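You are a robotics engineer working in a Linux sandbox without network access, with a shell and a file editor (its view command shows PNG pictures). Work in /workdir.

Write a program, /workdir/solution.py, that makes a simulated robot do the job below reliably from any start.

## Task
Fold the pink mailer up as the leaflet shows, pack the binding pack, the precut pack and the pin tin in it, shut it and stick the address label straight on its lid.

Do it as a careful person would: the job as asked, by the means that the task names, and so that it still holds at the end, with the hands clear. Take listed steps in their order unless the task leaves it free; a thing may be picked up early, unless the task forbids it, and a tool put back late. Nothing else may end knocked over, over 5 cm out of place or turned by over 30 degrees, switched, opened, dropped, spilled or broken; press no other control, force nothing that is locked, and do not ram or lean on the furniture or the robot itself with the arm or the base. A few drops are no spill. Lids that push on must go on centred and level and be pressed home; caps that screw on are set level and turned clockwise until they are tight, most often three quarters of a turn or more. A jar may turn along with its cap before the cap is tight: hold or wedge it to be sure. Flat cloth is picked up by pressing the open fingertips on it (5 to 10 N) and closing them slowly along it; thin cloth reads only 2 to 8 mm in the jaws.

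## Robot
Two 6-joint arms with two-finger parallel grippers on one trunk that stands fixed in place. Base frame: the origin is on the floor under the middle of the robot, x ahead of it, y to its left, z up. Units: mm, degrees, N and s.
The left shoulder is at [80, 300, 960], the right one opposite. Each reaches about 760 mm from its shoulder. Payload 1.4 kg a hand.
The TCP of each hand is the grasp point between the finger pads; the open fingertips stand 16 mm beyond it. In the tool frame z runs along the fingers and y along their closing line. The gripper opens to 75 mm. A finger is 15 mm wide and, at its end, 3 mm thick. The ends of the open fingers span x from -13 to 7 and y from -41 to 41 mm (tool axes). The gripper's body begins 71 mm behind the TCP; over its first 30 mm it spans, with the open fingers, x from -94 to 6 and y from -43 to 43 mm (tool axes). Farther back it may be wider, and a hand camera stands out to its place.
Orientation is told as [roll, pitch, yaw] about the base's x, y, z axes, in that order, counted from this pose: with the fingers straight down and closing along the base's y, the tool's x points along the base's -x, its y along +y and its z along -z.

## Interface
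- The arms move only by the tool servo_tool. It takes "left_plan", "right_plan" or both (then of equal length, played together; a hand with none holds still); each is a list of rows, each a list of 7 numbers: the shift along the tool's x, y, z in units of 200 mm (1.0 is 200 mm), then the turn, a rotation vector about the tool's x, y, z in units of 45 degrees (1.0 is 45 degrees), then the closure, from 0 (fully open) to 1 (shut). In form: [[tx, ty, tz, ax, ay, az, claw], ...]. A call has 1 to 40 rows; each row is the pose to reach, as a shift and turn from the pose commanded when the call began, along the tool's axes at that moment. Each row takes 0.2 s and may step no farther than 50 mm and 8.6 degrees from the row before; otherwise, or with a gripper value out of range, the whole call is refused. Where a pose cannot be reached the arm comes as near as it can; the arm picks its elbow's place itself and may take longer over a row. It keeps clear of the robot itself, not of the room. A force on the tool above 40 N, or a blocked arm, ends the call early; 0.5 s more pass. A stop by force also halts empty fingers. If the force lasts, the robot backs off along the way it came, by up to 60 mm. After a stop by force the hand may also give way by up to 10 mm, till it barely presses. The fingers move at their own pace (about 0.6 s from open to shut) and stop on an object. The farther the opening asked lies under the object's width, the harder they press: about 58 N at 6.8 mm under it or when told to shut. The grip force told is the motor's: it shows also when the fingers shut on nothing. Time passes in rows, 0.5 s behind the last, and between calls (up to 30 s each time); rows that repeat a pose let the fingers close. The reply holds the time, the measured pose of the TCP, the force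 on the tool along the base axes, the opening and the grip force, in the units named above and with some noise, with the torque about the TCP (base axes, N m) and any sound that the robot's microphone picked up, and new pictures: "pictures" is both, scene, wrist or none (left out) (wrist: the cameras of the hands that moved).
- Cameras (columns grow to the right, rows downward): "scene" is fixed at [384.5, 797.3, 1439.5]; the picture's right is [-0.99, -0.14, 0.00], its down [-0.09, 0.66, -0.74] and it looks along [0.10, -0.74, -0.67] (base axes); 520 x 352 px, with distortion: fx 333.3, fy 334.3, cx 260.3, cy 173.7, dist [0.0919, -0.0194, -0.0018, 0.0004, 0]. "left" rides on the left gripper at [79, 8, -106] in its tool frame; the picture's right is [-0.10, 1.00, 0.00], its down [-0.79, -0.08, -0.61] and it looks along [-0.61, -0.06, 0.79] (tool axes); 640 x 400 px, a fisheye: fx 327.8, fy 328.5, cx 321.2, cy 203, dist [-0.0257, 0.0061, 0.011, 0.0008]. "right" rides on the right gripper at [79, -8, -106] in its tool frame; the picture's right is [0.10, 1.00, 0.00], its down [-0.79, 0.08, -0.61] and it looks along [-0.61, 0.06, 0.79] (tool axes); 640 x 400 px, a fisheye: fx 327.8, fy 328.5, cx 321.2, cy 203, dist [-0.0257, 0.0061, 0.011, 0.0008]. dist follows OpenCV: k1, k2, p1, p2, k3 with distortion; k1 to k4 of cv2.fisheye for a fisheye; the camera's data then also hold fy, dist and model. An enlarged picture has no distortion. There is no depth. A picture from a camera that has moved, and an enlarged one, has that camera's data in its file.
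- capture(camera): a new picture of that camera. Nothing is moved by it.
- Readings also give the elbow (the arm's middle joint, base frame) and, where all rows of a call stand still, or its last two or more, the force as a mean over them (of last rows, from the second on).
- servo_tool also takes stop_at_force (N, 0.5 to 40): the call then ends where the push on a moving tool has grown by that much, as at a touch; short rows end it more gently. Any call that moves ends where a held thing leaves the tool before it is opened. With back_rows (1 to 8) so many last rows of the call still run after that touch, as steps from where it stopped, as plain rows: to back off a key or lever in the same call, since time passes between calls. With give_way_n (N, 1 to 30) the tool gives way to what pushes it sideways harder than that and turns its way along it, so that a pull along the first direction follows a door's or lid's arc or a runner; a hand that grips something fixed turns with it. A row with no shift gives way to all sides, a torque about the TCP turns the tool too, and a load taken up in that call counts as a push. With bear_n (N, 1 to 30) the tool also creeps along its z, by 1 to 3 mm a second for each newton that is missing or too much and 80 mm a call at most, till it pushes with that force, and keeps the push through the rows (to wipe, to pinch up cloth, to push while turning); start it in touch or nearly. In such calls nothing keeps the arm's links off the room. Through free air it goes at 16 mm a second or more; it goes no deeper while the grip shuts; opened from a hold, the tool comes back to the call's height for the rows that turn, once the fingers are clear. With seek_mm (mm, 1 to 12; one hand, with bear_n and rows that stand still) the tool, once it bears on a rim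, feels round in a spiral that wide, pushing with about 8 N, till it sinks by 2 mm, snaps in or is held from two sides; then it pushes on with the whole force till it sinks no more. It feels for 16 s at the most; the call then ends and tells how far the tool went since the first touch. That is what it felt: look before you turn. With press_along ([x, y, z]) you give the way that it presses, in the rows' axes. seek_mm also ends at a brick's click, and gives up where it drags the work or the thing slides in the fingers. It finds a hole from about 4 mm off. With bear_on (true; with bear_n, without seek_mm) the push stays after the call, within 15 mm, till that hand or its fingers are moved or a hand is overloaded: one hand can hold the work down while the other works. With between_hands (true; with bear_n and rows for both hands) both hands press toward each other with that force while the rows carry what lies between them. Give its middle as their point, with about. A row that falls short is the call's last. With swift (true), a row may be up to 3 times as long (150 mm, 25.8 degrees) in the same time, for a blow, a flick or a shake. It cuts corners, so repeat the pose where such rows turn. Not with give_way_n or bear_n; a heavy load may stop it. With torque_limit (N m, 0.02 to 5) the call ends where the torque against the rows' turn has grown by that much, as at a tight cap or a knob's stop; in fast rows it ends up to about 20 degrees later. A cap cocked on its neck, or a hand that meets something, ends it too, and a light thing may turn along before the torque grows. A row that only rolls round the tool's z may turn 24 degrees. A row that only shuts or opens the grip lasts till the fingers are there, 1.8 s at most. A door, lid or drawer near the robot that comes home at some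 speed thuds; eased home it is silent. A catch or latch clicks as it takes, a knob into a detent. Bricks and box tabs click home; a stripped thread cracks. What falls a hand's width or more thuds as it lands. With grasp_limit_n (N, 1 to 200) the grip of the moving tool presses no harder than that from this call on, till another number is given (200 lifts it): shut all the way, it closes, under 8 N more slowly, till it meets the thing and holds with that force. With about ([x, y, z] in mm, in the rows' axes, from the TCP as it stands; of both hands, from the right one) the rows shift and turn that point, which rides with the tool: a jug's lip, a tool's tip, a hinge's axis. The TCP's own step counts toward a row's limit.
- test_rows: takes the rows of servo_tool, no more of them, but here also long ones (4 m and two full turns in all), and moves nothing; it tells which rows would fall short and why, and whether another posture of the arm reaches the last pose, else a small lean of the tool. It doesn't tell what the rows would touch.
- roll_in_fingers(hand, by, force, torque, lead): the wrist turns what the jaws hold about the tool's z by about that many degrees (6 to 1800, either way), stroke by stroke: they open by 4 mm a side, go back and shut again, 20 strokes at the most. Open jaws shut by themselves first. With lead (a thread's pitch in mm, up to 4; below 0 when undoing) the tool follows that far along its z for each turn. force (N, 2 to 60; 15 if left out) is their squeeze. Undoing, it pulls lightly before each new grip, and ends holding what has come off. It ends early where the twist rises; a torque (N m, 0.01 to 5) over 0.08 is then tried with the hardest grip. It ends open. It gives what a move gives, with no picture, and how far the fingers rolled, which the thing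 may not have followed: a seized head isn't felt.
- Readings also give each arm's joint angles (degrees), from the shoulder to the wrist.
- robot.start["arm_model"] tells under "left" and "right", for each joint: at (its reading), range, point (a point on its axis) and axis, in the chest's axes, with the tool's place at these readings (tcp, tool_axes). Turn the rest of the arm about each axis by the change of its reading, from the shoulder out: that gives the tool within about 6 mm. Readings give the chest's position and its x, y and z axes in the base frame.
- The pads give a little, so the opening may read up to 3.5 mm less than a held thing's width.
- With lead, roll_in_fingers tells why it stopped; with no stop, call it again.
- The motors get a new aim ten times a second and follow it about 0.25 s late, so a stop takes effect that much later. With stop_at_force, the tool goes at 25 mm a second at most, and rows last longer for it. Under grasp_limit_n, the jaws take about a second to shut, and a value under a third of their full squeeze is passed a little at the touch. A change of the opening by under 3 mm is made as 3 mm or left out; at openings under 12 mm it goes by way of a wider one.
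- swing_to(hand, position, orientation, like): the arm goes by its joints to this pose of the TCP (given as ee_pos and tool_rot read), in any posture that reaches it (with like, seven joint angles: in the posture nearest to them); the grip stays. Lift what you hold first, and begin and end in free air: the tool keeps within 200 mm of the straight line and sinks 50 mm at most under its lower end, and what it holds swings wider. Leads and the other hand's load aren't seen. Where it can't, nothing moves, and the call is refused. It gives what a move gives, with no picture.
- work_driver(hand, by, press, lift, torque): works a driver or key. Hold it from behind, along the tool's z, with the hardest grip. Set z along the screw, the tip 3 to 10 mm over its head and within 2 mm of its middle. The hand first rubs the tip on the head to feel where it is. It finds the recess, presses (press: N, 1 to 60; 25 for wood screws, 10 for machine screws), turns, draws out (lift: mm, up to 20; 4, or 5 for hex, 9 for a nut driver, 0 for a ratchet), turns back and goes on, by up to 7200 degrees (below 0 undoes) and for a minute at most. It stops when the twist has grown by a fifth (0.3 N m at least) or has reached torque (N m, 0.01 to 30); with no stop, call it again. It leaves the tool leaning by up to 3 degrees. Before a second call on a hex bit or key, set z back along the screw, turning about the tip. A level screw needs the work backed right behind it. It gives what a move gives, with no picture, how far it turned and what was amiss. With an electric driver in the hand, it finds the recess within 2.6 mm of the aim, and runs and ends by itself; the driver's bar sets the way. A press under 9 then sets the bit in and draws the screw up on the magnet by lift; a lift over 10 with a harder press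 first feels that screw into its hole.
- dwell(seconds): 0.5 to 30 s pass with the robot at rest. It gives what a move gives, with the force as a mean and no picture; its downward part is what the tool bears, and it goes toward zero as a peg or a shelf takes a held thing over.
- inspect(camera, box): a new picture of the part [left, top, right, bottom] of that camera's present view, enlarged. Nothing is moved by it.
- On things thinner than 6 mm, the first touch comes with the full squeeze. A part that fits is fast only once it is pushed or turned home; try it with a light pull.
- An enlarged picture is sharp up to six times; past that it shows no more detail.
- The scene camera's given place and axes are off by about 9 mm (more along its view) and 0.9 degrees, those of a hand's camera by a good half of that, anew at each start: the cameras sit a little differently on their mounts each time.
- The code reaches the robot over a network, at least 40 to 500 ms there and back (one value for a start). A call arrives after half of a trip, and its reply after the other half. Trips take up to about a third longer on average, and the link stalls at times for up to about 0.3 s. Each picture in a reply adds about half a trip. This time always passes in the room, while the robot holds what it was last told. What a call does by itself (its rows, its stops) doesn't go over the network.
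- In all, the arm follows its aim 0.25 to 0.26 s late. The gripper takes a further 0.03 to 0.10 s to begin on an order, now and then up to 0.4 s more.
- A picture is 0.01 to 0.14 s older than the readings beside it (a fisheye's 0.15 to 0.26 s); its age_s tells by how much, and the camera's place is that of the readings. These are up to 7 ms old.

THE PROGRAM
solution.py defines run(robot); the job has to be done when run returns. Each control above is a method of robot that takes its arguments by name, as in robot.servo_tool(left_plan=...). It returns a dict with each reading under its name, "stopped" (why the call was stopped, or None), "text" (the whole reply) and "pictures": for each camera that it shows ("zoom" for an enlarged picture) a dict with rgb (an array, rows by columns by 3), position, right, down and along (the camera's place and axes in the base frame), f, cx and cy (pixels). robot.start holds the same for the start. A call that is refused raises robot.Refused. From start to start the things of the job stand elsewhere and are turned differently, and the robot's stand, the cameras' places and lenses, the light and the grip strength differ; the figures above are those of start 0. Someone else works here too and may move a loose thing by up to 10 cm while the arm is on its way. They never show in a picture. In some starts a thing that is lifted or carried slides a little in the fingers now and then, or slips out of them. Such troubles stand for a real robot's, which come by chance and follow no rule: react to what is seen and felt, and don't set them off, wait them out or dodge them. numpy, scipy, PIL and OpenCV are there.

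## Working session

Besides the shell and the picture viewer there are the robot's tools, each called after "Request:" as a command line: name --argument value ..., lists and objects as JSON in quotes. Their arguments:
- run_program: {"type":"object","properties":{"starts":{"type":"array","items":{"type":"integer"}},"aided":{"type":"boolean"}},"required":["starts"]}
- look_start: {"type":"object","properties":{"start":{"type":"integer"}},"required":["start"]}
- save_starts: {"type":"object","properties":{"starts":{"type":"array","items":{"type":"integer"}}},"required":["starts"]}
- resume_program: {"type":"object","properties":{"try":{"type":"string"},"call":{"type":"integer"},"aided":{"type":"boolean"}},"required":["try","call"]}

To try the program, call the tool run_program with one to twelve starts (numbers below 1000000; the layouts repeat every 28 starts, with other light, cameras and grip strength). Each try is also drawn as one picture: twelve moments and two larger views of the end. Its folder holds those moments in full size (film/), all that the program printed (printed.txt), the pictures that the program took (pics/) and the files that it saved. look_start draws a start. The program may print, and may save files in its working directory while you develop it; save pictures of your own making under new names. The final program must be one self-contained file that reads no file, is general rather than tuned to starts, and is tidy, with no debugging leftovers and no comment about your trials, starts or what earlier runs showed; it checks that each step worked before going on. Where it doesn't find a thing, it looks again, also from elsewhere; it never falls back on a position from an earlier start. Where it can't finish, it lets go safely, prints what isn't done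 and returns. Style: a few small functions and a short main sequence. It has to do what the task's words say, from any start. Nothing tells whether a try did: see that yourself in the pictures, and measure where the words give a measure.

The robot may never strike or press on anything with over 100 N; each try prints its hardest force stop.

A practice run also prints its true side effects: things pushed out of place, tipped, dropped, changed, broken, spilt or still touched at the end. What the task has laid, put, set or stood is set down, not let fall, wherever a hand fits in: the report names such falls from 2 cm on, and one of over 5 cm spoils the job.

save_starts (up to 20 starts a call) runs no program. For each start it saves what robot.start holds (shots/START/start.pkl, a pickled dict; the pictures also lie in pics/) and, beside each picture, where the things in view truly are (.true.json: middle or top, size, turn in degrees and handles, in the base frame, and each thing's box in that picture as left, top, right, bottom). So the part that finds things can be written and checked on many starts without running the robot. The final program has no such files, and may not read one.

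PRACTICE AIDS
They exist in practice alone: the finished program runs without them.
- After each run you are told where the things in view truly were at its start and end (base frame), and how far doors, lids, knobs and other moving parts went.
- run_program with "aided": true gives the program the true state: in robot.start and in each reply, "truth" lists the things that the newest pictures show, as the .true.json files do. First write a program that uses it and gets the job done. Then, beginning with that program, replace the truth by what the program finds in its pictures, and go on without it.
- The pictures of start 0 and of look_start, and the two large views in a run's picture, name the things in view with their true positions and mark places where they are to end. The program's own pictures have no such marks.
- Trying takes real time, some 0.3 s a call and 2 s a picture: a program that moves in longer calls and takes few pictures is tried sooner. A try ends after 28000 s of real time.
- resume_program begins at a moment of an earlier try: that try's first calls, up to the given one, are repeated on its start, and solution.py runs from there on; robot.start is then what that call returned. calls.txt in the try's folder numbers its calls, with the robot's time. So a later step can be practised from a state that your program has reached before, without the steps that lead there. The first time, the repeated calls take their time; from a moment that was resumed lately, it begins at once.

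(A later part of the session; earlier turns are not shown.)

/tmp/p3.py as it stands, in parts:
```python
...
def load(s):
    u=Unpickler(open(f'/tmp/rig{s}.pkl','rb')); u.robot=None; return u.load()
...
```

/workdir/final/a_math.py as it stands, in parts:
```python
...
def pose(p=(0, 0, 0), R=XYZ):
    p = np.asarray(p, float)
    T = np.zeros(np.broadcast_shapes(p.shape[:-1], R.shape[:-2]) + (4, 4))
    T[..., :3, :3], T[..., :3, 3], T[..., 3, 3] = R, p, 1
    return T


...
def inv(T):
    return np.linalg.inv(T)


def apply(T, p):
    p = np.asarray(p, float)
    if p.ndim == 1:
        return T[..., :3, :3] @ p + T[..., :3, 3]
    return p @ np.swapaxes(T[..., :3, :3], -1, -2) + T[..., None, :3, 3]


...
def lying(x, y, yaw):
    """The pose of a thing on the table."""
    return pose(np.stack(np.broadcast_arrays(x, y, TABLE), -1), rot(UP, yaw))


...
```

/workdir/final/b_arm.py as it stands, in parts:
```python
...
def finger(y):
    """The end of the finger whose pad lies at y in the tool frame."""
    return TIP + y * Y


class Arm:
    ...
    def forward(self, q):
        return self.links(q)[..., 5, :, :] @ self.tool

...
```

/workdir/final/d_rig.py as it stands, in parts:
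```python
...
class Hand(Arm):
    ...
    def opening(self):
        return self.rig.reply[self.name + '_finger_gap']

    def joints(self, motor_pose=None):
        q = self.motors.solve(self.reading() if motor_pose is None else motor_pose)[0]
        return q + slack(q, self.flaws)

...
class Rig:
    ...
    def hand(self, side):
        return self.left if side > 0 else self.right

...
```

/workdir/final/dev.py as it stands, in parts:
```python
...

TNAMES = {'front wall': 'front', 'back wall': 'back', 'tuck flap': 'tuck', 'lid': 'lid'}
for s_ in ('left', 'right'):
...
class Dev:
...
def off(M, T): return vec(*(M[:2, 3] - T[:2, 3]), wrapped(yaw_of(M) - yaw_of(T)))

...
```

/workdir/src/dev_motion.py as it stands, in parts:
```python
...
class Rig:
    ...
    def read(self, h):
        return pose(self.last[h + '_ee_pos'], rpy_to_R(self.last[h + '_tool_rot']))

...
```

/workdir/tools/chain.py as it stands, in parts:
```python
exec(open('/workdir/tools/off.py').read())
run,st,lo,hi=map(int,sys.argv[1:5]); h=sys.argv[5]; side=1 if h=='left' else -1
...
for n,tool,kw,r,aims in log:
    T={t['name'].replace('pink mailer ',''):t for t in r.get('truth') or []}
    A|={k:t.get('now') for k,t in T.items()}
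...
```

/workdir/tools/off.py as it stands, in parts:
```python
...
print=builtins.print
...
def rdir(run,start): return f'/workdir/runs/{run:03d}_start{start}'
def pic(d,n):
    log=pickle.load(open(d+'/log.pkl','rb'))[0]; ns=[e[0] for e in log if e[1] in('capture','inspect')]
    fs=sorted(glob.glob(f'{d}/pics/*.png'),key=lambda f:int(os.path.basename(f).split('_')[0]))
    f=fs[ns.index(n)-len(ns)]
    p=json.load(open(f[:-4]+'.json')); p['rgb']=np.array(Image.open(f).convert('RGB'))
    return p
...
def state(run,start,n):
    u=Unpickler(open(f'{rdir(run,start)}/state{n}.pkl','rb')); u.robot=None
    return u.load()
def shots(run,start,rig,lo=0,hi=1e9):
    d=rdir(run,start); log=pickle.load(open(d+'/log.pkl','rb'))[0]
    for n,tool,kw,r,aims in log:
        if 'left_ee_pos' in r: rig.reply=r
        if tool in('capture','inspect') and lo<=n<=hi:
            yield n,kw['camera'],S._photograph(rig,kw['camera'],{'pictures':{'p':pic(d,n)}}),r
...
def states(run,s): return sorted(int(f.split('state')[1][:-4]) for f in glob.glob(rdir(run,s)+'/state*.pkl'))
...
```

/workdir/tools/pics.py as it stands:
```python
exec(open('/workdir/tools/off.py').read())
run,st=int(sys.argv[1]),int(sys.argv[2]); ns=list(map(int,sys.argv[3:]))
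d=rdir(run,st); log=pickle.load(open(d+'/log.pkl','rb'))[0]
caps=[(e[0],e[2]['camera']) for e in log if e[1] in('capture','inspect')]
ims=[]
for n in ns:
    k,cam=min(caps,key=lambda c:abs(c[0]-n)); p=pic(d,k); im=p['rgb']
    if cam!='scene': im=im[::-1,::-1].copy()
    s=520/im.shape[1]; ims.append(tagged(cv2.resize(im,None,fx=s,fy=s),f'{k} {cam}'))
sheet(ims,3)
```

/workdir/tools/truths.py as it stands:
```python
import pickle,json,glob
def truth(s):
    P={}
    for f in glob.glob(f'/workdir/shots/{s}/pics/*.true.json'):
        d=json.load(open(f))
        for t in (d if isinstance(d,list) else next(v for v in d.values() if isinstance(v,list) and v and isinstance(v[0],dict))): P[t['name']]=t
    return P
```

```bash
cd /workdir && cut -c1-230 runs/068_start16/out.txt | tail -75
```

```text
[633] look 184/0.89 true [424 -26 741 -77   0] off [-3.6 -3.5 -0.5] lid=-40
== 7 pack the binding pack done: call 633 t=1315 cpu=39 mem=311
[634] look 104/0.87 true [424 -26 741 -77   0] off [-5.  -2.4 -0.2] lid=-40
[653] look 198/0.66 true [424 -26 741 -77   0] off [-4.7 -1.7 -0.5] lid=-40
[662] put pin tin left [ 432  -78 -167] true [437.0, -78.0, 750.0] 0 in box [53.6  1.  10. ]
[670] look 211/0.72 true [424 -26 741 -77   0] off [-4.5 -1.7 -0.5] lid=-40
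== 8 pack the pin tin done: call 670 t=1376 cpu=47 mem=311
[671] look 80/0.75 true [424 -26 741 -77   0] off [-4.6 -2.6 -0.5] lid=-40
[684] look 143/0.72 true [424 -26 741 -77   0] off [-4.3 -2.5 -0.4] rt=88(91) lid=-40
[691] put precut pack left [ 411   17 -167] true [415.0, 19.0, 750.0] 0 in box [-45.9   1.4  10. ]
[696] look 149/0.73 true [424 -26 741 -77   0] off [-4.2 -2.6 -0.4] rt=88(92) lid=-40
== 9 pack the precut pack done: call 696 t=1428 cpu=52 mem=311
[697] look 101/0.88 true [424 -26 741 -77   0] off [-4.6 -2.8 -0.5] rt=88(92) lid=-40
[702] look 170/0.93 true [424 -26 741 -77   0] off [-4.7 -1.8 -0.6] rt=88(92) lid=-40
[715] look 124/0.77 true [423 -27 742 -77   1] off [-3.8 -0.6 -0.4] rt=88(92) lid=14
[731] peek wrap_flap true [421 -28 742 -77   0] off [-1.8  0.4 -0.4] rt=88(92) tuck=112(45) lid=15
[736] look 114/0.75 true [421 -28 742 -77   0] off [-3.4 -1.8 -0.8] rt=88(92) tuck=67 lid=15
== 10 fold the tuck done: call 736 t=1523 cpu=57 mem=311
[746] look 144/0.62 true [423 -31 742 -78   0] off [-4.9 -2.2 -0.1] rt=88(92) tuck=67 lid=-7
[760] peek wrap_flap true [422 -30 742 -78   0] off [-3.9 -3.2 -0.1] rt=88(92) rw=151(45) tuck=67 lid=-7
[765] look 99/0.71 true [423 -29 742 -78   0] off [-3.4 -3.5 -1.2] rt=88(92) rw=90 tuck=67 lid=-7
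== 11 fold the right wing done: call 765 t=1599 cpu=63 mem=311
[771] look 111/0.61 true [423 -29 742 -78   0] off [-4.  -3.3 -1. ] rt=88(93) rw=90 tuck=67 lid=-7
[776] look 192/0.82 true [423 -29 742 -78   0] off [-4.7 -3.1 -0.1] rt=88(92) rw=90 tuck=67 lid=-7 lt=88(91)
[787] look 130/0.87 true [423 -29 742 -78   0] off [-4.3 -2.2  0.1] rt=88(93) rw=90 tuck=72 lid=-7 lt=88(91)
[801] peek wrap_flap true [425 -31 741 -78   0] off [-6.3 -0.2  0.1] rt=88(93) rw=90 tuck=71 lid=-6 lw=152(45) lt=88(91)
[806] look 131/0.81 true [426 -32 741 -78   0] off [-3.8 -2.1 -1. ] rt=88(93) rw=90 tuck=71 lid=-6 lw=91 lt=88(91)
== 12 fold the left wing done: call 806 t=1692 cpu=68 mem=311
[813] look 179/0.78 true [426 -32 741 -78   0] off [-4.6 -2.4 -0.9] rt=88(92) rw=90 tuck=67 lid=-6 lw=91(95) lt=88(92)
[819] look 181/0.79 true [426 -32 741 -78   0] off [-4.  -1.7 -0.7] rt=88(92) rw=90 tuck=67 lid=-6 lw=91 lt=88(92)
[834] peek hook_lid true [440 -27 741 -75   0] off [-18.   -6.7  -3.7] rt=88(92) rw=90 tuck=83(69) lid=74(45) lw=91 lt=88(92)
[852] look 185/0.90 true [440 -27 741 -75   0] off [-4.3 -3.3 -1.1] rt=88(92) rw=90 tuck=54 lid=55 front=91(86) lw=91 lt=88(92)
   [852] !!! the lid crease stands at 55 degrees ['shut:1968', 'check:1592']
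[861] look 87/0.97 true [440 -27 741 -75   0] off [-4.1 -3.  -0.9] rt=88(92) rw=90 tuck=54 lid=55 front=91(87) lw=91 lt=88(92)
[864] look 87/0.99 true [440 -27 741 -75   0] off [-4.4 -3.5 -0.8] rt=88(92) rw=90 tuck=54 lid=55 front=91(87) lw=91 lt=88(92)
[869] look 120/0.95 true [440 -27 741 -75   0] off [-4.6 -3.7 -1.2] rt=88(92) rw=90 tuck=54 lid=55 front=91(86) lw=91 lt=88(92)
[879] peek hook_lid true [458 -16 741 -68   0] off [-22.6 -14.7  -8.2] rt=88(92) rw=90 tuck=68(54) lid=74(45) front=91(86) lw=91 lt=88(92)
[896] look 102/0.63 true [458 -16 741 -68   0] off [-4.5 -4.1 -0.7] rt=88(92) rw=90 tuck=54(90) lid=56(97) front=91(85) lw=91 lt=88(92)
== 13 shut the lid done: call 896 t=1861 cpu=91 mem=311
[904] look 179/0.84 true [458 -16 741 -68   0] off [-4.6 -4.2 -0.9] rt=88(92) rw=90 tuck=54(81) lid=56 front=91(85) lw=91 lt=88(92)
[909] label [592.0, -363.0, 815.0] -122.0 tilt 0 in box [371.9  -5.7  75. ] -54.0 off [-4.  -2.7 -0.2] 0.88 gap 75.0
[913] label [592.0, -363.0, 815.0] -122.0 tilt 0 in box [371.9  -5.7  75. ] -54.0 off [-2.7 -2.   0. ] 0.85 gap 75.0
[925] look 94/0.71 true [458 -16 741 -68   0] off [-3.7 -4.1 -0.8] rt=88(92) rw=90 tuck=54(81) lid=56 front=91(85) lw=91 lt=88(92)
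[931] look 172/0.60 true [458 -16 741 -68   0] off [-4.2 -3.3 -0.6] rt=88(92) rw=90 tuck=54(81) lid=56 front=91(85) lw=91 lt=88(92)
[937] label [461.0, -20.0, 840.0] -69.0 tilt 35 in box [  4.8   1.3 100. ] -1.0 gap 0.3
[942] label [464.0, -19.0, 832.0] -69.0 tilt 28 in box [ 5.   4.4 92. ] -1.0 gap 0.3
[946] label [463.0, -19.0, 828.0] -69.0 tilt 18 in box [ 4.3  2.6 88. ] -1.0 gap 0.3
[951] label [462.0, -21.0, 824.0] -68.0 tilt 15 in box [ 4.8  1.3 84. ] 0.0 gap 0.3
[956] label [460.0, -22.0, 819.0] -69.0 tilt 9 in box [ 5.4 -0.  79. ] -1.0 gap 0.3
[962] label [459.0, -22.0, 815.0] -69.0 tilt 4 in box [ 5.  -0.9 75. ] -1.0 gap 0.3
== 14 stick the label on done: call 970 t=2003 cpu=107 mem=311
[978] look 189/0.73 true [456 -18 741 -68   0] off [-4.  -2.2 -0.8] rt=88(92) rw=90 tuck=55(78) lid=56 front=91(86) lw=91 lt=88(92)
== 15 press the label down done: call 994 t=2059 cpu=112 mem=311
[1002] look 182/0.78 true [384 -32 741 -62   0] off [-3.3 -1.9 -0.4] rt=88(92) rw=90 tuck=55(76) lid=56 front=91(85) lw=91 lt=88(92)
[1010] look 186/0.70 true [384 -32 741 -62   0] off [-3.6 -2.3 -0.6] rt=88(92) rw=90 tuck=55(75) lid=56 front=91(86) lw=91 lt=88(93)
[1015] look 71/0.86 true [384 -32 741 -62   0] off [-3.5 -3.4 -0.4] rt=88(92) rw=90 tuck=55(74) lid=56 front=91(86) lw=91 lt=88(93)
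[1023] look 121/0.74 true [384 -32 741 -62   0] off [-3.1 -3.5 -0.4] rt=88(92) rw=90 tuck=55 lid=56 lw=91 lt=88(92)
[1032] peek hook_lid true [402 -18 741 -58   0] off [-21.1 -17.5  -4.4] rt=88(92) rw=90 tuck=69(58) lid=74(45) lw=91 lt=88(92)
[1049] LOOK FAILED true [402 -18 741 -58   0] off [-21.1 -17.5  -4.4] rt=88(92) rw=90 tuck=54(90) lid=56(90) lw=91 lt=88(92)
   [1049] !!! the mailer does not look as it should ['check_label:2095', 'shut:1967', 'look:2227', 'look:843']
[1058] look 70/0.76 true [402 -18 741 -58   0] off [-4.5 -4.6 -0.7] rt=88(92) rw=90 tuck=54(80) lid=56 front=91(87) lw=91 lt=88(92)
[1066] look 177/0.59 true [402 -18 741 -58   0] off [-4.5 -2.3 -0.5] rt=88(92) rw=90 tuck=54(77) lid=56 front=91(87) lw=91 lt=88(92)
[1071] look 70/0.83 true [402 -18 741 -58   0] off [-4.4 -4.4 -0.6] rt=88(92) rw=90 tuck=54(76) lid=56 front=91(86) lw=91 lt=88(92)
[1079] look 80/0.57 true [402 -18 741 -58   0] off [-4.7 -2.9 -0.2] rt=88(92) rw=90 tuck=54(76) lid=56 front=91(86) lw=91 lt=88(92)
[1090] peek hook_lid true [418  -2 741 -54   0] off [-20.7 -18.9  -4.2] rt=88(92) rw=90 tuck=68(76) lid=74(45) front=91(86) lw=91 lt=88(92)
[1107] LOOK FAILED true [418  -2 741 -54   0] off [-20.7 -18.9  -4.2] rt=88(92) rw=90 tuck=54(90) lid=56(90) front=91(86) lw=91 lt=88(92)
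   [1107] !!! the mailer does not look as it should ['check_label:2095', 'shut:1967', 'look:2227', 'look:843']
[1116] look 69/0.85 true [418  -2 741 -54   0] off [-4.2 -3.8 -0.2] rt=88(92) rw=90 tuck=54(82) lid=56 front=91(87) lw=91 lt=88(92)
[1124] look 173/0.66 true [418  -2 741 -54   0] off [-4.  -2.1 -0.3] rt=88(92) rw=90 tuck=54(81) lid=56 front=91(87) lw=91 lt=88(93)
[1129] look 71/0.88 true [418  -2 741 -54   0] off [-4.  -3.7 -0.2] rt=88(92) rw=90 tuck=54(81) lid=56 front=91(87) lw=91 lt=88(93)
[1137] look 107/0.93 true [418  -2 741 -54   0] off [-3.8 -3.6  0. ] rt=88(92) rw=90 tuck=54 lid=56 front=91(88) lw=91 lt=88(92)
[1149] peek hook_lid true [432  14 741 -48   0] off [-17.8 -19.6  -6. ] rt=88(92) rw=90 tuck=70(56) lid=74(45) lw=91 lt=88(92)
[1166] LOOK FAILED true [432  14 741 -48   0] off [-17.8 -19.6  -6. ] rt=88(92) rw=90 tuck=54(90) lid=56(90) front=91(88) lw=91 lt=88(92)
   [1166] !!! the mailer does not look as it should ['check_label:2095', 'shut:1967', 'look:2227', 'look:843']
== FAILED in check lid and label at call 1174: Failed('check_label failed 3 times') ['attempt:2144']
```

```bash
cd /workdir && cat > tools/hook.py <<'E'
exec(open('/workdir/tools/off.py').read())
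run,st,lo,hi=map(int,sys.argv[1:5])
rig=state(run,st,[n for n in states(run,st) if n<=lo][-1])[0]; Dev.rig=rig; hand=rig.right
log=pickle.load(open(rdir(run,st)+'/log.pkl','rb'))[0]
est=[l for l in open(rdir(run,st)+'/out.txt') if '] look' in l and int(l[1:l.index(']')])<=lo][-1]
offs=np.array(est.split('off [')[1].split(']')[0].split(),float); M=None; A={}
for n,tool,kw,r,aims in log:
    T={t['name'].replace('pink mailer ',''):t for t in r.get('truth') or []}
    A|={k:t.get('now') for k,t in T.items()}
    if 'pink mailer' in T: m=T['pink mailer']; M=lying(m['centre'][0]+offs[0],m['centre'][1]+offs[1],m['yaw']+offs[2])
    if lo<=n<=hi and 'left_ee_pos' in r:
        rig.reply=r; g=hand.opening(); P=inv(M)@hand.pose(); Q=inv(M)@hand.forward(hand.joints(aims['right'][0]))
        f=lambda P,s:np.int32(apply(P,finger(s*g/2)))
        print(n,tool[:5],'gap',g,round(aims['right'][1]),'front',f(P,1),'aim',f(Q,1),'rear',f(P,-1),[A.get(k) for k in ('lid','tuck flap','back wall')],np.int32([*m['centre'],m['yaw'],m['tilt']]), 'T' if T else '')
E
python3 tools/hook.py 68 16 819 852; grep -n "hook_lid" runs/068_start*/out.txt | cut -c1-200
```

```text
820 servo gap 56.3 56 front [ 28  39 203] aim [ 25  38 198] rear [ 28  93 217] [-5.9, 67.4, 90.0] [426 -32 741 -78   0] T
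821 servo gap 53.4 53 front [ 26  30 183] aim [ 25  29 183] rear [ 26  82 196] [-1.7, 81.3, 90.0] [426 -32 741 -78   0] T
822 servo gap 47.4 48 front [ 25  21 173] aim [ 24  20 172] rear [ 25  68 183] [3.1, 92.8, 90.0] [426 -32 741 -78   0] T
823 servo gap 43.4 44 front [ 25  13 165] aim [ 23  12 161] rear [ 26  55 172] [8.2, 101.1, 90.0] [426 -32 741 -78   0] T
824 servo gap 37.4 37 front [ 25   1 150] aim [ 22   3 148] rear [ 25  38 155] [17.2, 114.8, 90.0] [426 -32 741 -78   0] T
825 servo gap 34.7 35 front [ 25 -17 139] aim [ 23 -17 138] rear [ 26  16 143] [27.9, 108.4, 90.1] [434 -29 741 -77   0] T
826 servo gap 34.6 36 front [ 25 -27 130] aim [ 23 -27 129] rear [ 26   6 134] [36.4, 105.4, 90.1] [434 -29 741 -77   0] T
827 servo gap 34.6 35 front [ 25 -36 119] aim [ 23 -36 118] rear [ 26  -2 126] [44.6, 103.6, 90.3] [434 -29 741 -77   0] T
828 servo gap 34.6 34 front [ 25 -43 107] aim [ 23 -44 106] rear [ 26 -11 119] [50.9, 102.7, 90.8] [434 -29 741 -77   0] T
829 servo gap 34.1 33 front [ 24 -54  93] aim [ 23 -54  93] rear [ 25 -24 110] [60.0, 92.7, 91.1] [437 -28 741 -76   0] T
830 servo gap 31.2 32 front [ 23 -57  81] aim [ 23 -57  82] rear [ 24 -32  99] [67.3, 92.1, 91.2] [438 -28 741 -76   0] T
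831 servo gap 31.0 31 front [ 21 -59  73] aim [ 23 -61  69] rear [ 23 -38  96] [70.4, 88.8, 91.2] [440 -27 741 -75   0] T
832 servo gap 31.0 31 front [ 22 -60  72] aim [ 24 -63  66] rear [ 23 -38  94] [71.1, 87.7, 91.2] [440 -27 741 -75   0] T
833 servo gap 31.0 31 front [ 23 -62  68] aim [ 26 -64  64] rear [ 24 -40  90] [73.7, 83.1, 91.2] [440 -27 741 -75   0] T
835 servo gap 39.8 40 front [ 22 -72  68] aim [ 23 -74  68] rear [ 23 -39  90] [73.5, 67.7, 91.2] [440 -27 741 -75   0] T
836 servo gap 45.9 46 front [ 22 -80  74] aim [ 23 -86  69] rear [ 24 -38  93] [71.5, 67.6, 91.2] [440 -27 741 -75   0] T
837 servo gap 45.8 46 front [ 22 -81  71] aim [ 24 -88  65] rear [ 24 -39  89] [73.9, 67.6, 91.2] [440 -27 741 -75   0] T
838 servo gap 45.9 46 front [ 23 -83  70] aim [ 24 -90  64] rear [ 25 -40  87] [75.0, 67.6, 91.2] [440 -27 741 -75   0] T
839 servo gap 51.8 52 front [ 22 -93  71] aim [ 23 -99  67] rear [ 24 -43  83] [77.5, 67.5, 91.2] [440 -27 741 -75   0] T
840 servo gap 54.9 55 front [ 21 -98  71] aim [  23 -103   68] rear [ 24 -43  75] [81.8, 67.5, 91.2] [440 -27 741 -75   0] T
841 servo gap 54.9 55 front [ 21 -99  66] aim [  23 -104   60] rear [ 25 -44  67] [86.2, 62.0, 91.2] [440 -27 741 -75   0] T
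842 servo gap 54.9 55 front [  21 -100   65] aim [  25 -110   55] rear [ 24 -45  65] [87.0, 59.6, 91.2] [440 -27 741 -75   0] T
843 servo gap 54.9 55 front [  21 -100   63] aim [  29 -120   46] rear [ 24 -45  63] [87.5, 54.6, 91.2] [440 -27 741 -75   0] T
844 servo gap 54.9 55 front [  21 -102   62] aim [  35 -137   35] rear [ 24 -47  62] [87.7, 49.5, 91.2] [440 -27 741 -75   0] T
845 servo gap 54.9 55 front [  22 -101  149] aim [ 22 -99 154] rear [ 25 -46 149] [55.0, 54.4, 91.2] [440 -27 741 -75   0] T
846 dwell gap 54.9 55 front [  22 -101  150] aim [ 22 -99 154] rear [ 25 -46 149] [55.0, 54.4, 91.2] [440 -27 741 -75   0] T
848 servo gap 54.9 55 front [  22 -100  150] aim [ 22 -99 154] rear [ 25 -46 149] [55.0, 54.4, 91.2] [440 -27 741 -75   0] T
851 servo gap 54.9 55 front [  22 -101  150] aim [ 22 -99 154] rear [ 25 -46 149] [55.0, 54.4, 91.2] [440 -27 741 -75   0] T
runs/068_start13/out.txt:82:[828] peek hook_lid true [425 -30 741 -78   0] off [ 6.7 -1.8 -1.2] rt=88(95) lt=87(82) li=92(88) rw=93 lw=91(97) lid=69(45) tuck=114(68)
runs/068_start16/out.txt:83:[834] peek hook_lid true [440 -27 741 -75   0] off [-18.   -6.7  -3.7] rt=88(92) rw=90 tuck=83(69) lid=74(45) lw=91 lt=88(92)
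runs/068_start16/out.txt:89:[879] peek hook_lid true [458 -16 741 -68   0] off [-22.6 -14.7  -8.2] rt=88(92) rw=90 tuck=68(54) lid=74(45) front=91(86) lw=91 lt=88(92)
runs/068_start16/out.txt:110:[1032] peek hook_lid true [402 -18 741 -58   0] off [-21.1 -17.5  -4.4] rt=88(92) rw=90 tuck=69(58) lid=74(45) lw=91 lt=88(92)
runs/068_start16/out.txt:117:[1090] peek hook_lid true [418  -2 741 -54   0] off [-20.7 -18.9  -4.2] rt=88(92) rw=90 tuck=68(76) lid=74(45) front=91(86) lw=91 lt=88(92)
runs/068_start16/out.txt:124:[1149] peek hook_lid true [432  14 741 -48   0] off [-17.8 -19.6  -6. ] rt=88(92) rw=90 tuck=70(56) lid=74(45) lw=91 lt=88(92)
runs/068_start4/out.txt:85:[829] peek hook_lid true [439 -42 741 -79   0] off [-0.7 -6.4 -0.5] lw=91 rt=87(95) lid=68(45) tuck=115(68) rw=90
runs/068_start6/out.txt:82:[828] peek hook_lid true [425 -31 741 -74   0] off [-8.4 -4.5 -1.8] rt=88(94) rw=93 lid=69(45) lw=92 tuck=124(71)
```

```bash
cd /workdir && python3 tools/pics.py 68 16 818 819 834 851 852 868
```

```text
(no output)
```

View /workdir/view/a.png

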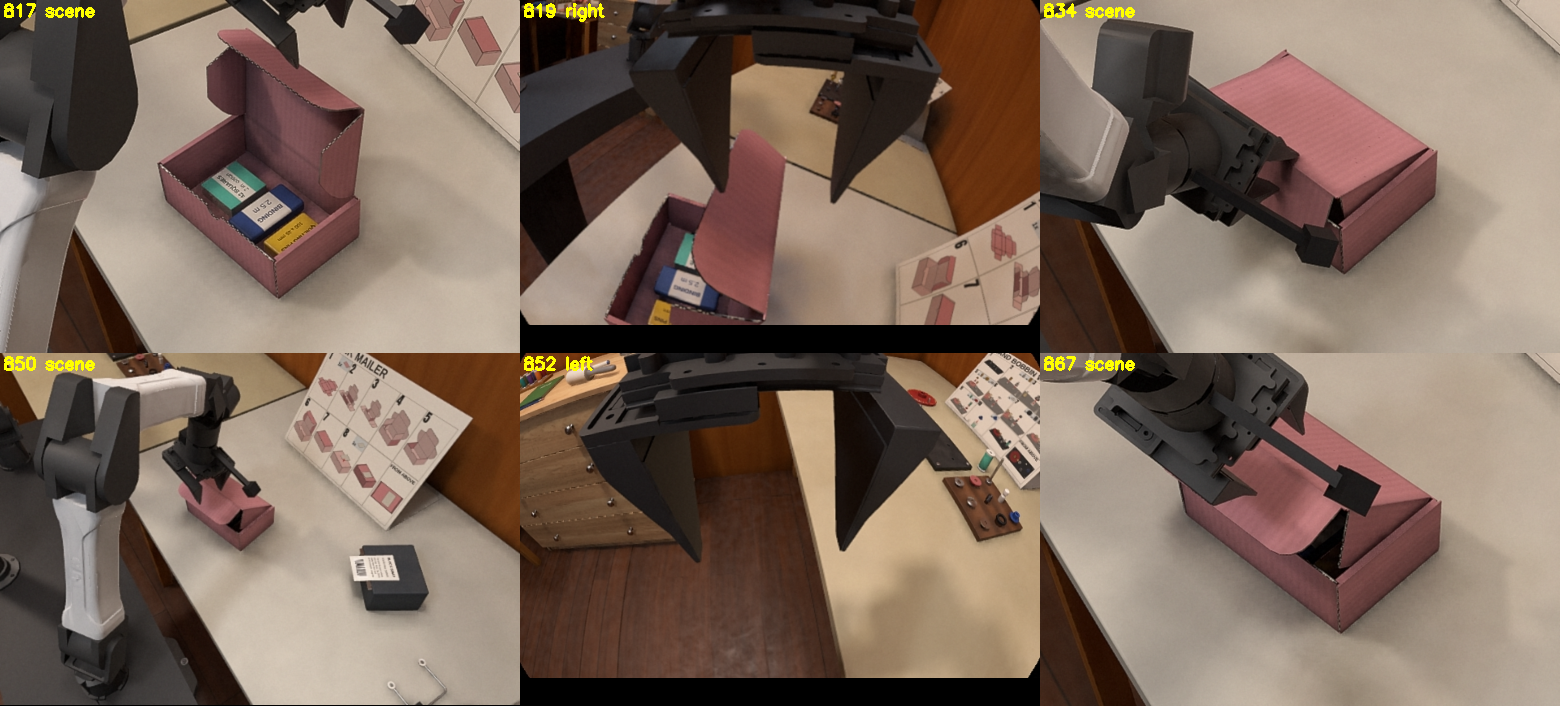

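```bash
cd /workdir && for s in 4 6 13; do n=$(grep hook_lid runs/068_start$s/out.txt | head -1 | cut -c2-4); echo "-- $s"; python3 tools/hook.py 68 $s $((n-14)) $((n+12)) | cut -c1-150 | sed 's/servo //'; done
```

```text
-- 4
815 gap 49.4 48 front [ 25  17 172] aim [ 23  16 170] rear [ 25  66 181] [4.4, 92.5, 89.8] [437 -44 741 -79   0] T
816 gap 42.4 43 front [ 25  11 162] aim [ 22  11 160] rear [ 25  53 169] [8.4, 103.9, 89.8] [437 -44 741 -79   0] T
817 gap 36.4 37 front [ 25   0 149] aim [ 22   3 148] rear [ 25  36 154] [16.9, 113.7, 89.8] [437 -44 741 -79   0] T
818 gap 36.4 37 front [ 26   1 151] aim [ 22   5 148] rear [ 26  37 156] [15.8, 111.5, 89.8] [437 -43 741 -79   0] T
819 gap 36.4 35 front [ 25 -13 137] aim [ 22  -8 136] rear [ 25  23 141] [26.2, 115.4, 89.8] [437 -43 741 -79   0] T
820 gap 36.4 36 front [ 26 -21 128] aim [ 22 -16 128] rear [ 25  14 131] [33.1, 115.2, 89.8] [437 -43 741 -79   0] T
821 gap 34.8 35 front [ 25 -29 118] aim [ 24 -27 119] rear [ 25   4 126] [39.3, 116.4, 90.3] [440 -41 741 -79   0] T
822 gap 34.8 35 front [ 26 -29 119] aim [ 25 -29 119] rear [ 26   4 127] [39.3, 116.0, 90.3] [440 -41 741 -79   0] T
823 gap 34.8 34 front [ 26 -36 108] aim [ 26 -38 108] rear [ 26  -3 120] [45.7, 115.4, 91.0] [440 -41 741 -79   0] T
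824 gap 31.6 33 front [ 26 -39  96] aim [ 27 -42  95] rear [ 26 -11 112] [52.8, 119.0, 91.2] [439 -41 741 -79   0] T
825 gap 31.6 33 front [ 25 -39  96] aim [ 27 -44  94] rear [ 25 -12 112] [52.8, 118.7, 91.2] [439 -42 741 -79   0] T
826 gap 31.6 32 front [ 25 -44  84] aim [ 27 -49  80] rear [ 25 -19 103] [60.0, 117.9, 91.2] [439 -42 741 -79   0] T
827 gap 31.6 31 front [ 26 -46  72] aim [ 28 -51  66] rear [ 27 -24  95] [66.4, 116.5, 91.2] [439 -42 741 -79   0] T
828 gap 31.6 31 front [ 26 -47  70] aim [ 28 -52  63] rear [ 26 -25  93] [67.5, 115.3, 91.2] [439 -42 741 -79   0] T
830 gap 39.6 40 front [ 27 -59  67] aim [ 26 -61  68] rear [ 27 -26  90] [70.2, 103.1, 91.2] [440 -42 741 -79   0] T
831 gap 45.6 46 front [ 25 -70  73] aim [ 26 -73  69] rear [ 25 -28  90] [70.2, 103.1, 91.2] [439 -42 741 -79   0] T
832 gap 45.6 46 front [ 26 -69  71] aim [ 26 -72  67] rear [ 25 -27  89] [71.1, 102.8, 91.2] [439 -42 741 -79   0] T
833 gap 51.6 52 front [ 25 -76  72] aim [ 27 -81  68] rear [ 25 -26  84] [73.5, 101.8, 91.2] [439 -42 741 -79   0] T
834 gap 51.8 52 front [ 24 -77  72] aim [ 27 -83  67] rear [ 24 -27  83] [74.1, 101.5, 91.2] [439 -42 741 -79   0] T
835 gap 51.8 52 front [ 26 -77  72] aim [ 29 -84  67] rear [ 26 -26  83] [74.2, 101.5, 91.2] [439 -42 741 -79   0] T
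836 gap 54.8 55 front [ 26 -83  72] aim [ 29 -90  68] rear [ 26 -28  76] [79.0, 98.8, 91.2] [439 -42 741 -79   0] T
837 gap 54.8 55 front [ 26 -85  65] aim [ 29 -92  60] rear [ 26 -30  65] [85.8, 93.7, 91.2] [439 -42 741 -79   0] T
838 gap 54.8 55 front [ 27 -86  61] aim [ 30 -96  55] rear [ 27 -31  61] [88.8, 90.8, 91.2] [439 -42 741 -79   0] T
839 gap 54.8 55 front [ 27 -89  57] aim [  34 -106   46] rear [ 27 -34  57] [90.8, 88.8, 91.2] [439 -42 741 -79   0] T
840 gap 54.8 55 front [ 28 -90  57] aim [  41 -122   34] rear [ 28 -35  56] [90.8, 88.8, 91.2] [439 -42 741 -79   0] T
841 gap 54.8 55 front [ 27 -86 150] aim [ 26 -86 154] rear [ 27 -32 149] [90.9, 88.7, 91.2] [439 -42 741 -79   0] T
-- 6
815 gap 57.5 57 front [ 26  43 201] aim [ 25  43 197] rear [ 26  98 216] [-6.8, 70.0, 90.0] [424 -31 741 -74   0] T
816 gap 54.3 54 front [ 25  35 185] aim [ 25  34 183] rear [ 25  88 199] [-4.8, 85.1, 90.0] [424 -31 741 -74   0] T
817 gap 48.4 49 front [ 25  26 175] aim [ 24  24 172] rear [ 25  73 185] [-0.5, 98.1, 90.0] [424 -31 741 -74   0] T
818 gap 43.7 44 front [ 25  17 164] aim [ 24  15 161] rear [ 25  60 172] [5.6, 110.4, 90.0] [424 -31 741 -74   0] T
819 gap 36.9 37 front [ 27   6 154] aim [ 23   7 150] rear [ 27  43 159] [14.0, 119.3, 90.0] [424 -31 741 -74   0] T
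820 gap 36.9 37 front [ 25   5 153] aim [ 21   8 149] rear [ 25  42 158] [14.2, 119.6, 90.0] [424 -31 741 -74   0] T
821 gap 33.8 35 front [ 24  -4 142] aim [ 21  -4 139] rear [ 24  29 146] [19.1, 123.1, 89.9] [424 -31 741 -74   0] T
822 gap 34.1 35 front [ 24 -15 134] aim [ 21 -16 129] rear [ 23  18 138] [27.9, 122.2, 90.0] [424 -31 741 -74   0] T
823 gap 34.1 35 front [ 24 -26 122] aim [ 22 -27 117] rear [ 23   7 128] [38.0, 121.9, 90.0] [424 -31 741 -74   0] T
824 gap 34.1 35 front [ 24 -34 109] aim [ 23 -36 105] rear [ 24  -1 119] [46.7, 121.4, 90.2] [424 -31 741 -74   0] T
825 gap 33.3 33 front [ 24 -41  94] aim [ 23 -44  92] rear [ 24 -11 109] [54.8, 122.4, 91.2] [425 -31 741 -74   0] T
826 gap 32.8 32 front [ 24 -43  82] aim [ 24 -47  79] rear [ 24 -17 102] [61.8, 121.9, 91.2] [424 -31 741 -74   0] T
827 gap 29.6 31 front [ 24 -45  70] aim [ 24 -49  66] rear [ 24 -25  92] [69.4, 124.3, 91.2] [425 -31 741 -74   0] T
829 gap 39.8 40 front [ 25 -57  68] aim [ 25 -60  68] rear [ 25 -24  90] [70.7, 103.0, 91.2] [426 -30 741 -74   0] T
830 gap 46.0 46 front [ 25 -68  72] aim [ 25 -73  69] rear [ 25 -26  90] [70.7, 103.0, 91.2] [426 -30 741 -74   0] T
831 gap 46.0 46 front [ 25 -68  72] aim [ 26 -74  66] rear [ 25 -26  89] [71.1, 102.8, 91.2] [426 -30 741 -74   0] T
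832 gap 46.0 46 front [ 25 -69  70] aim [ 26 -75  65] rear [ 25 -26  88] [72.6, 102.3, 91.2] [426 -30 741 -74   0] T
833 gap 52.0 52 front [ 25 -76  71] aim [ 26 -82  67] rear [ 25 -25  83] [75.8, 100.7, 91.2] [425 -30 741 -74   0] T
834 gap 55.1 55 front [ 25 -82  72] aim [ 26 -87  68] rear [ 25 -27  75] [80.8, 97.6, 91.2] [425 -30 741 -74   0] T
835 gap 55.1 55 front [ 25 -84  64] aim [ 26 -89  60] rear [ 25 -29  65] [87.9, 91.7, 91.2] [425 -30 741 -74   0] T
836 gap 55.1 55 front [ 26 -85  60] aim [ 29 -95  55] rear [ 26 -30  60] [90.8, 88.8, 91.2] [425 -30 741 -74   0] T
837 gap 55.1 55 front [ 26 -86  59] aim [  33 -105   47] rear [ 26 -31  59] [90.8, 88.8, 91.2] [425 -30 741 -74   0] T
838 gap 55.1 55 front [ 26 -87  58] aim [  39 -121   35] rear [ 26 -32  58] [90.9, 88.8, 91.2] [425 -30 741 -74   0] T
839 gap 55.1 55 front [ 26 -85 150] aim [ 25 -85 154] rear [ 26 -30 150] [90.9, 88.7, 91.2] [425 -30 741 -74   0] T
840 dwell gap 55.1 55 front [ 26 -85 151] aim [ 25 -85 154] rear [ 26 -30 151] [90.9, 88.7, 91.2] [425 -30 741 -74   0] T
-- 13
814 gap 36.9 37 front [ 25   1 152] aim [ 22   2 146] rear [ 25  37 157] [15.2, 109.9, 90.1] [423 -32 741 -79   0] T
815 gap 36.9 37 front [ 25   1 150] aim [ 22   3 144] rear [ 25  38 155] [15.8, 112.7, 90.1] [423 -32 741 -79   0] T
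816 gap 34.0 35 front [ 25 -10 135] aim [ 22 -11 132] rear [ 25  23 138] [24.1, 120.3, 90.1] [424 -31 741 -78   0] T
817 gap 34.2 35 front [ 25 -12 134] aim [ 22 -13 134] rear [ 25  21 138] [24.3, 119.6, 90.2] [424 -31 741 -78   0] T
818 gap 34.2 35 front [ 25 -12 135] aim [ 23 -14 137] rear [ 25  21 138] [24.3, 119.6, 90.2] [424 -31 741 -78   0] T
819 gap 34.0 35 front [ 25 -11 136] aim [ 23 -13 139] rear [ 25  22 139] [24.0, 119.2, 90.3] [423 -31 741 -78   0] T
820 gap 34.4 36 front [ 25 -20 132] aim [ 23 -23 131] rear [ 26  13 135] [29.4, 113.8, 90.6] [423 -31 741 -78   0] T
821 gap 34.4 36 front [ 25 -21 131] aim [ 24 -23 128] rear [ 25  12 134] [30.0, 114.4, 90.6] [423 -31 741 -78   0] T
822 gap 34.5 35 front [ 25 -30 119] aim [ 24 -31 116] rear [ 25   2 126] [39.1, 113.9, 90.6] [423 -31 741 -78   0] T
823 gap 34.4 34 front [ 25 -38 106] aim [ 24 -38 104] rear [ 25  -5 118] [47.7, 113.8, 90.6] [423 -31 741 -78   0] T
824 gap 33.5 33 front [ 25 -43  93] aim [ 24 -43  92] rear [ 25 -13 109] [55.6, 114.3, 91.0] [424 -31 741 -78   0] T
825 gap 30.5 32 front [ 25 -44  82] aim [ 25 -46  80] rear [ 25 -19 101] [61.9, 117.3, 91.2] [424 -30 741 -78   0] T
826 gap 30.4 31 front [ 25 -46  72] aim [ 25 -48  67] rear [ 26 -25  94] [67.5, 115.7, 91.2] [424 -30 741 -78   0] T
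827 gap 30.6 31 front [ 25 -47  69] aim [ 25 -50  65] rear [ 26 -26  91] [68.9, 114.1, 91.2] [425 -30 741 -78   0] T
829 gap 39.8 40 front [ 25 -62  66] aim [ 25 -60  68] rear [ 25 -28  88] [71.7, 102.6, 91.2] [425 -30 741 -78   0] T
830 gap 45.8 46 front [ 26 -71  71] aim [ 25 -69  70] rear [ 27 -28  89] [71.7, 102.6, 91.2] [425 -30 741 -78   0] T
831 gap 51.8 52 front [ 25 -75  73] aim [ 25 -77  71] rear [ 26 -25  85] [72.1, 102.4, 91.2] [425 -29 741 -78   0] T
832 gap 51.8 52 front [ 25 -75  73] aim [ 26 -80  69] rear [ 26 -25  85] [72.2, 102.4, 91.2] [425 -29 741 -78   0] T
833 gap 51.8 52 front [ 24 -76  73] aim [ 26 -84  68] rear [ 25 -25  84] [72.8, 102.1, 91.2] [425 -29 741 -78   0] T
834 gap 51.9 52 front [ 24 -77  72] aim [ 26 -86  67] rear [ 25 -27  83] [73.5, 101.9, 91.2] [425 -30 741 -78   0] T
835 gap 54.9 55 front [ 25 -83  72] aim [ 27 -90  68] rear [ 26 -28  75] [78.5, 99.2, 91.2] [423 -31 741 -79   0] T
836 gap 54.9 55 front [ 25 -84  64] aim [ 27 -91  60] rear [ 25 -29  64] [86.0, 93.4, 91.2] [423 -31 741 -79   0] T
837 gap 54.9 55 front [ 26 -85  60] aim [ 30 -94  55] rear [ 26 -30  60] [88.8, 90.9, 91.2] [423 -31 741 -79   0] T
838 gap 55.0 55 front [ 26 -87  57] aim [  35 -103   46] rear [ 26 -32  56] [90.8, 88.8, 91.2] [422 -31 741 -79   0] T
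839 gap 54.9 55 front [ 27 -88  57] aim [  42 -119   33] rear [ 27 -33  56] [90.9, 88.8, 91.2] [422 -31 741 -79   0] T
840 gap 54.9 55 front [ 26 -85 151] aim [ 26 -83 154] rear [ 26 -30 150] [90.8, 88.8, 91.2] [422 -31 741 -79   0] T
```

```bash
cd /workdir
tail -22 runs/068_start4/out.txt | cut -c1-200; python3 tools/pics.py 68 4 938 939 941 942 946 950
```

```text
[876] look 125/0.60 true [439 -42 741 -79   0] off [ 1.1 -4.9 -0.7] lw=91 rt=87(95) lid=91 tuck=89 rw=90
[881] label [446.0, -38.0, 839.0] -78.0 tilt 37 in box [-2.6  7.6 99. ] 1.0 gap 0.2
[885] label [448.0, -37.0, 828.0] -78.0 tilt 33 in box [-3.2  9.8 88. ] 1.0 gap 0.2
[889] label [447.0, -38.0, 824.0] -78.0 tilt 27 in box [-2.4  8.6 84. ] 1.0 gap 0.2
[892] label [446.0, -38.0, 820.0] -78.0 tilt 21 in box [-2.6  7.6 80. ] 1.0 gap 0.2
[896] label [444.0, -38.0, 817.0] -78.0 tilt 15 in box [-3.   5.7 77. ] 1.0 gap 0.2
[901] label [443.0, -39.0, 813.0] -78.0 tilt 4 in box [-3.   5.7 73. ] 1.0 gap 0.2
== 14 stick the label on done: call 909 t=1776 cpu=77 mem=311
[917] look 104/0.71 true [438 -43 741 -79   0] off [ 0.7 -4.2 -0.6] lw=91 rt=87(95) lid=91 tuck=89 rw=90
== 15 press the label down done: call 933 t=1829 cpu=82 mem=311
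[941] look 71/0.68 true [438 -43 741 -79   0] off [ 1.4 -5.9 -0.7] lw=91 rt=87(94) lid=91 tuck=88 rw=90
[941] label [441.0, -40.0, 802.0] -78.0 tilt 2 in box [-2.4  3.5 62. ] 1.0 off [ 1.4 -4.5 -4.1] 0.16 gap 6.4
   [941] !!! the label is not seen on the lid ['check_label:2102']
[950] look 99/0.98 true [438 -43 741 -79   0] off [ 1.4 -5.2 -0.5] lw=91 rt=87(94) lid=91 tuck=88 rw=90
[955] look 60/0.71 true [438 -43 741 -79   0] off [-0.2 -8.  -1.3] lw=91 rt=87(94) lid=91 tuck=88 rw=90
[955] label [441.0, -40.0, 802.0] -78.0 tilt 2 in box [-2.4  3.5 62. ] 1.0 off [-0.2 -5.7 -3.1] 0.32 gap 21.4
   [955] !!! the label is not seen on the lid ['check_label:2102']
[964] look 97/0.98 true [438 -43 741 -79   0] off [ 1.4 -5.3 -0.5] lw=91 rt=87(94) lid=91 tuck=88 rw=90
[972] look 96/0.69 true [438 -43 741 -79   0] off [ 0.5 -6.  -1.1] lw=91 rt=87(94) lid=91 tuck=88 rw=90
[972] label [441.0, -40.0, 802.0] -78.0 tilt 2 in box [-2.4  3.5 62. ] 1.0 off [ 0.5 -4.  -2.9] 0.15 gap 36.4
   [972] !!! the label is not seen on the lid ['check_label:2102']
== FAILED in check lid and label at call 980: Failed('check_label failed 3 times') ['attempt:2144']
```

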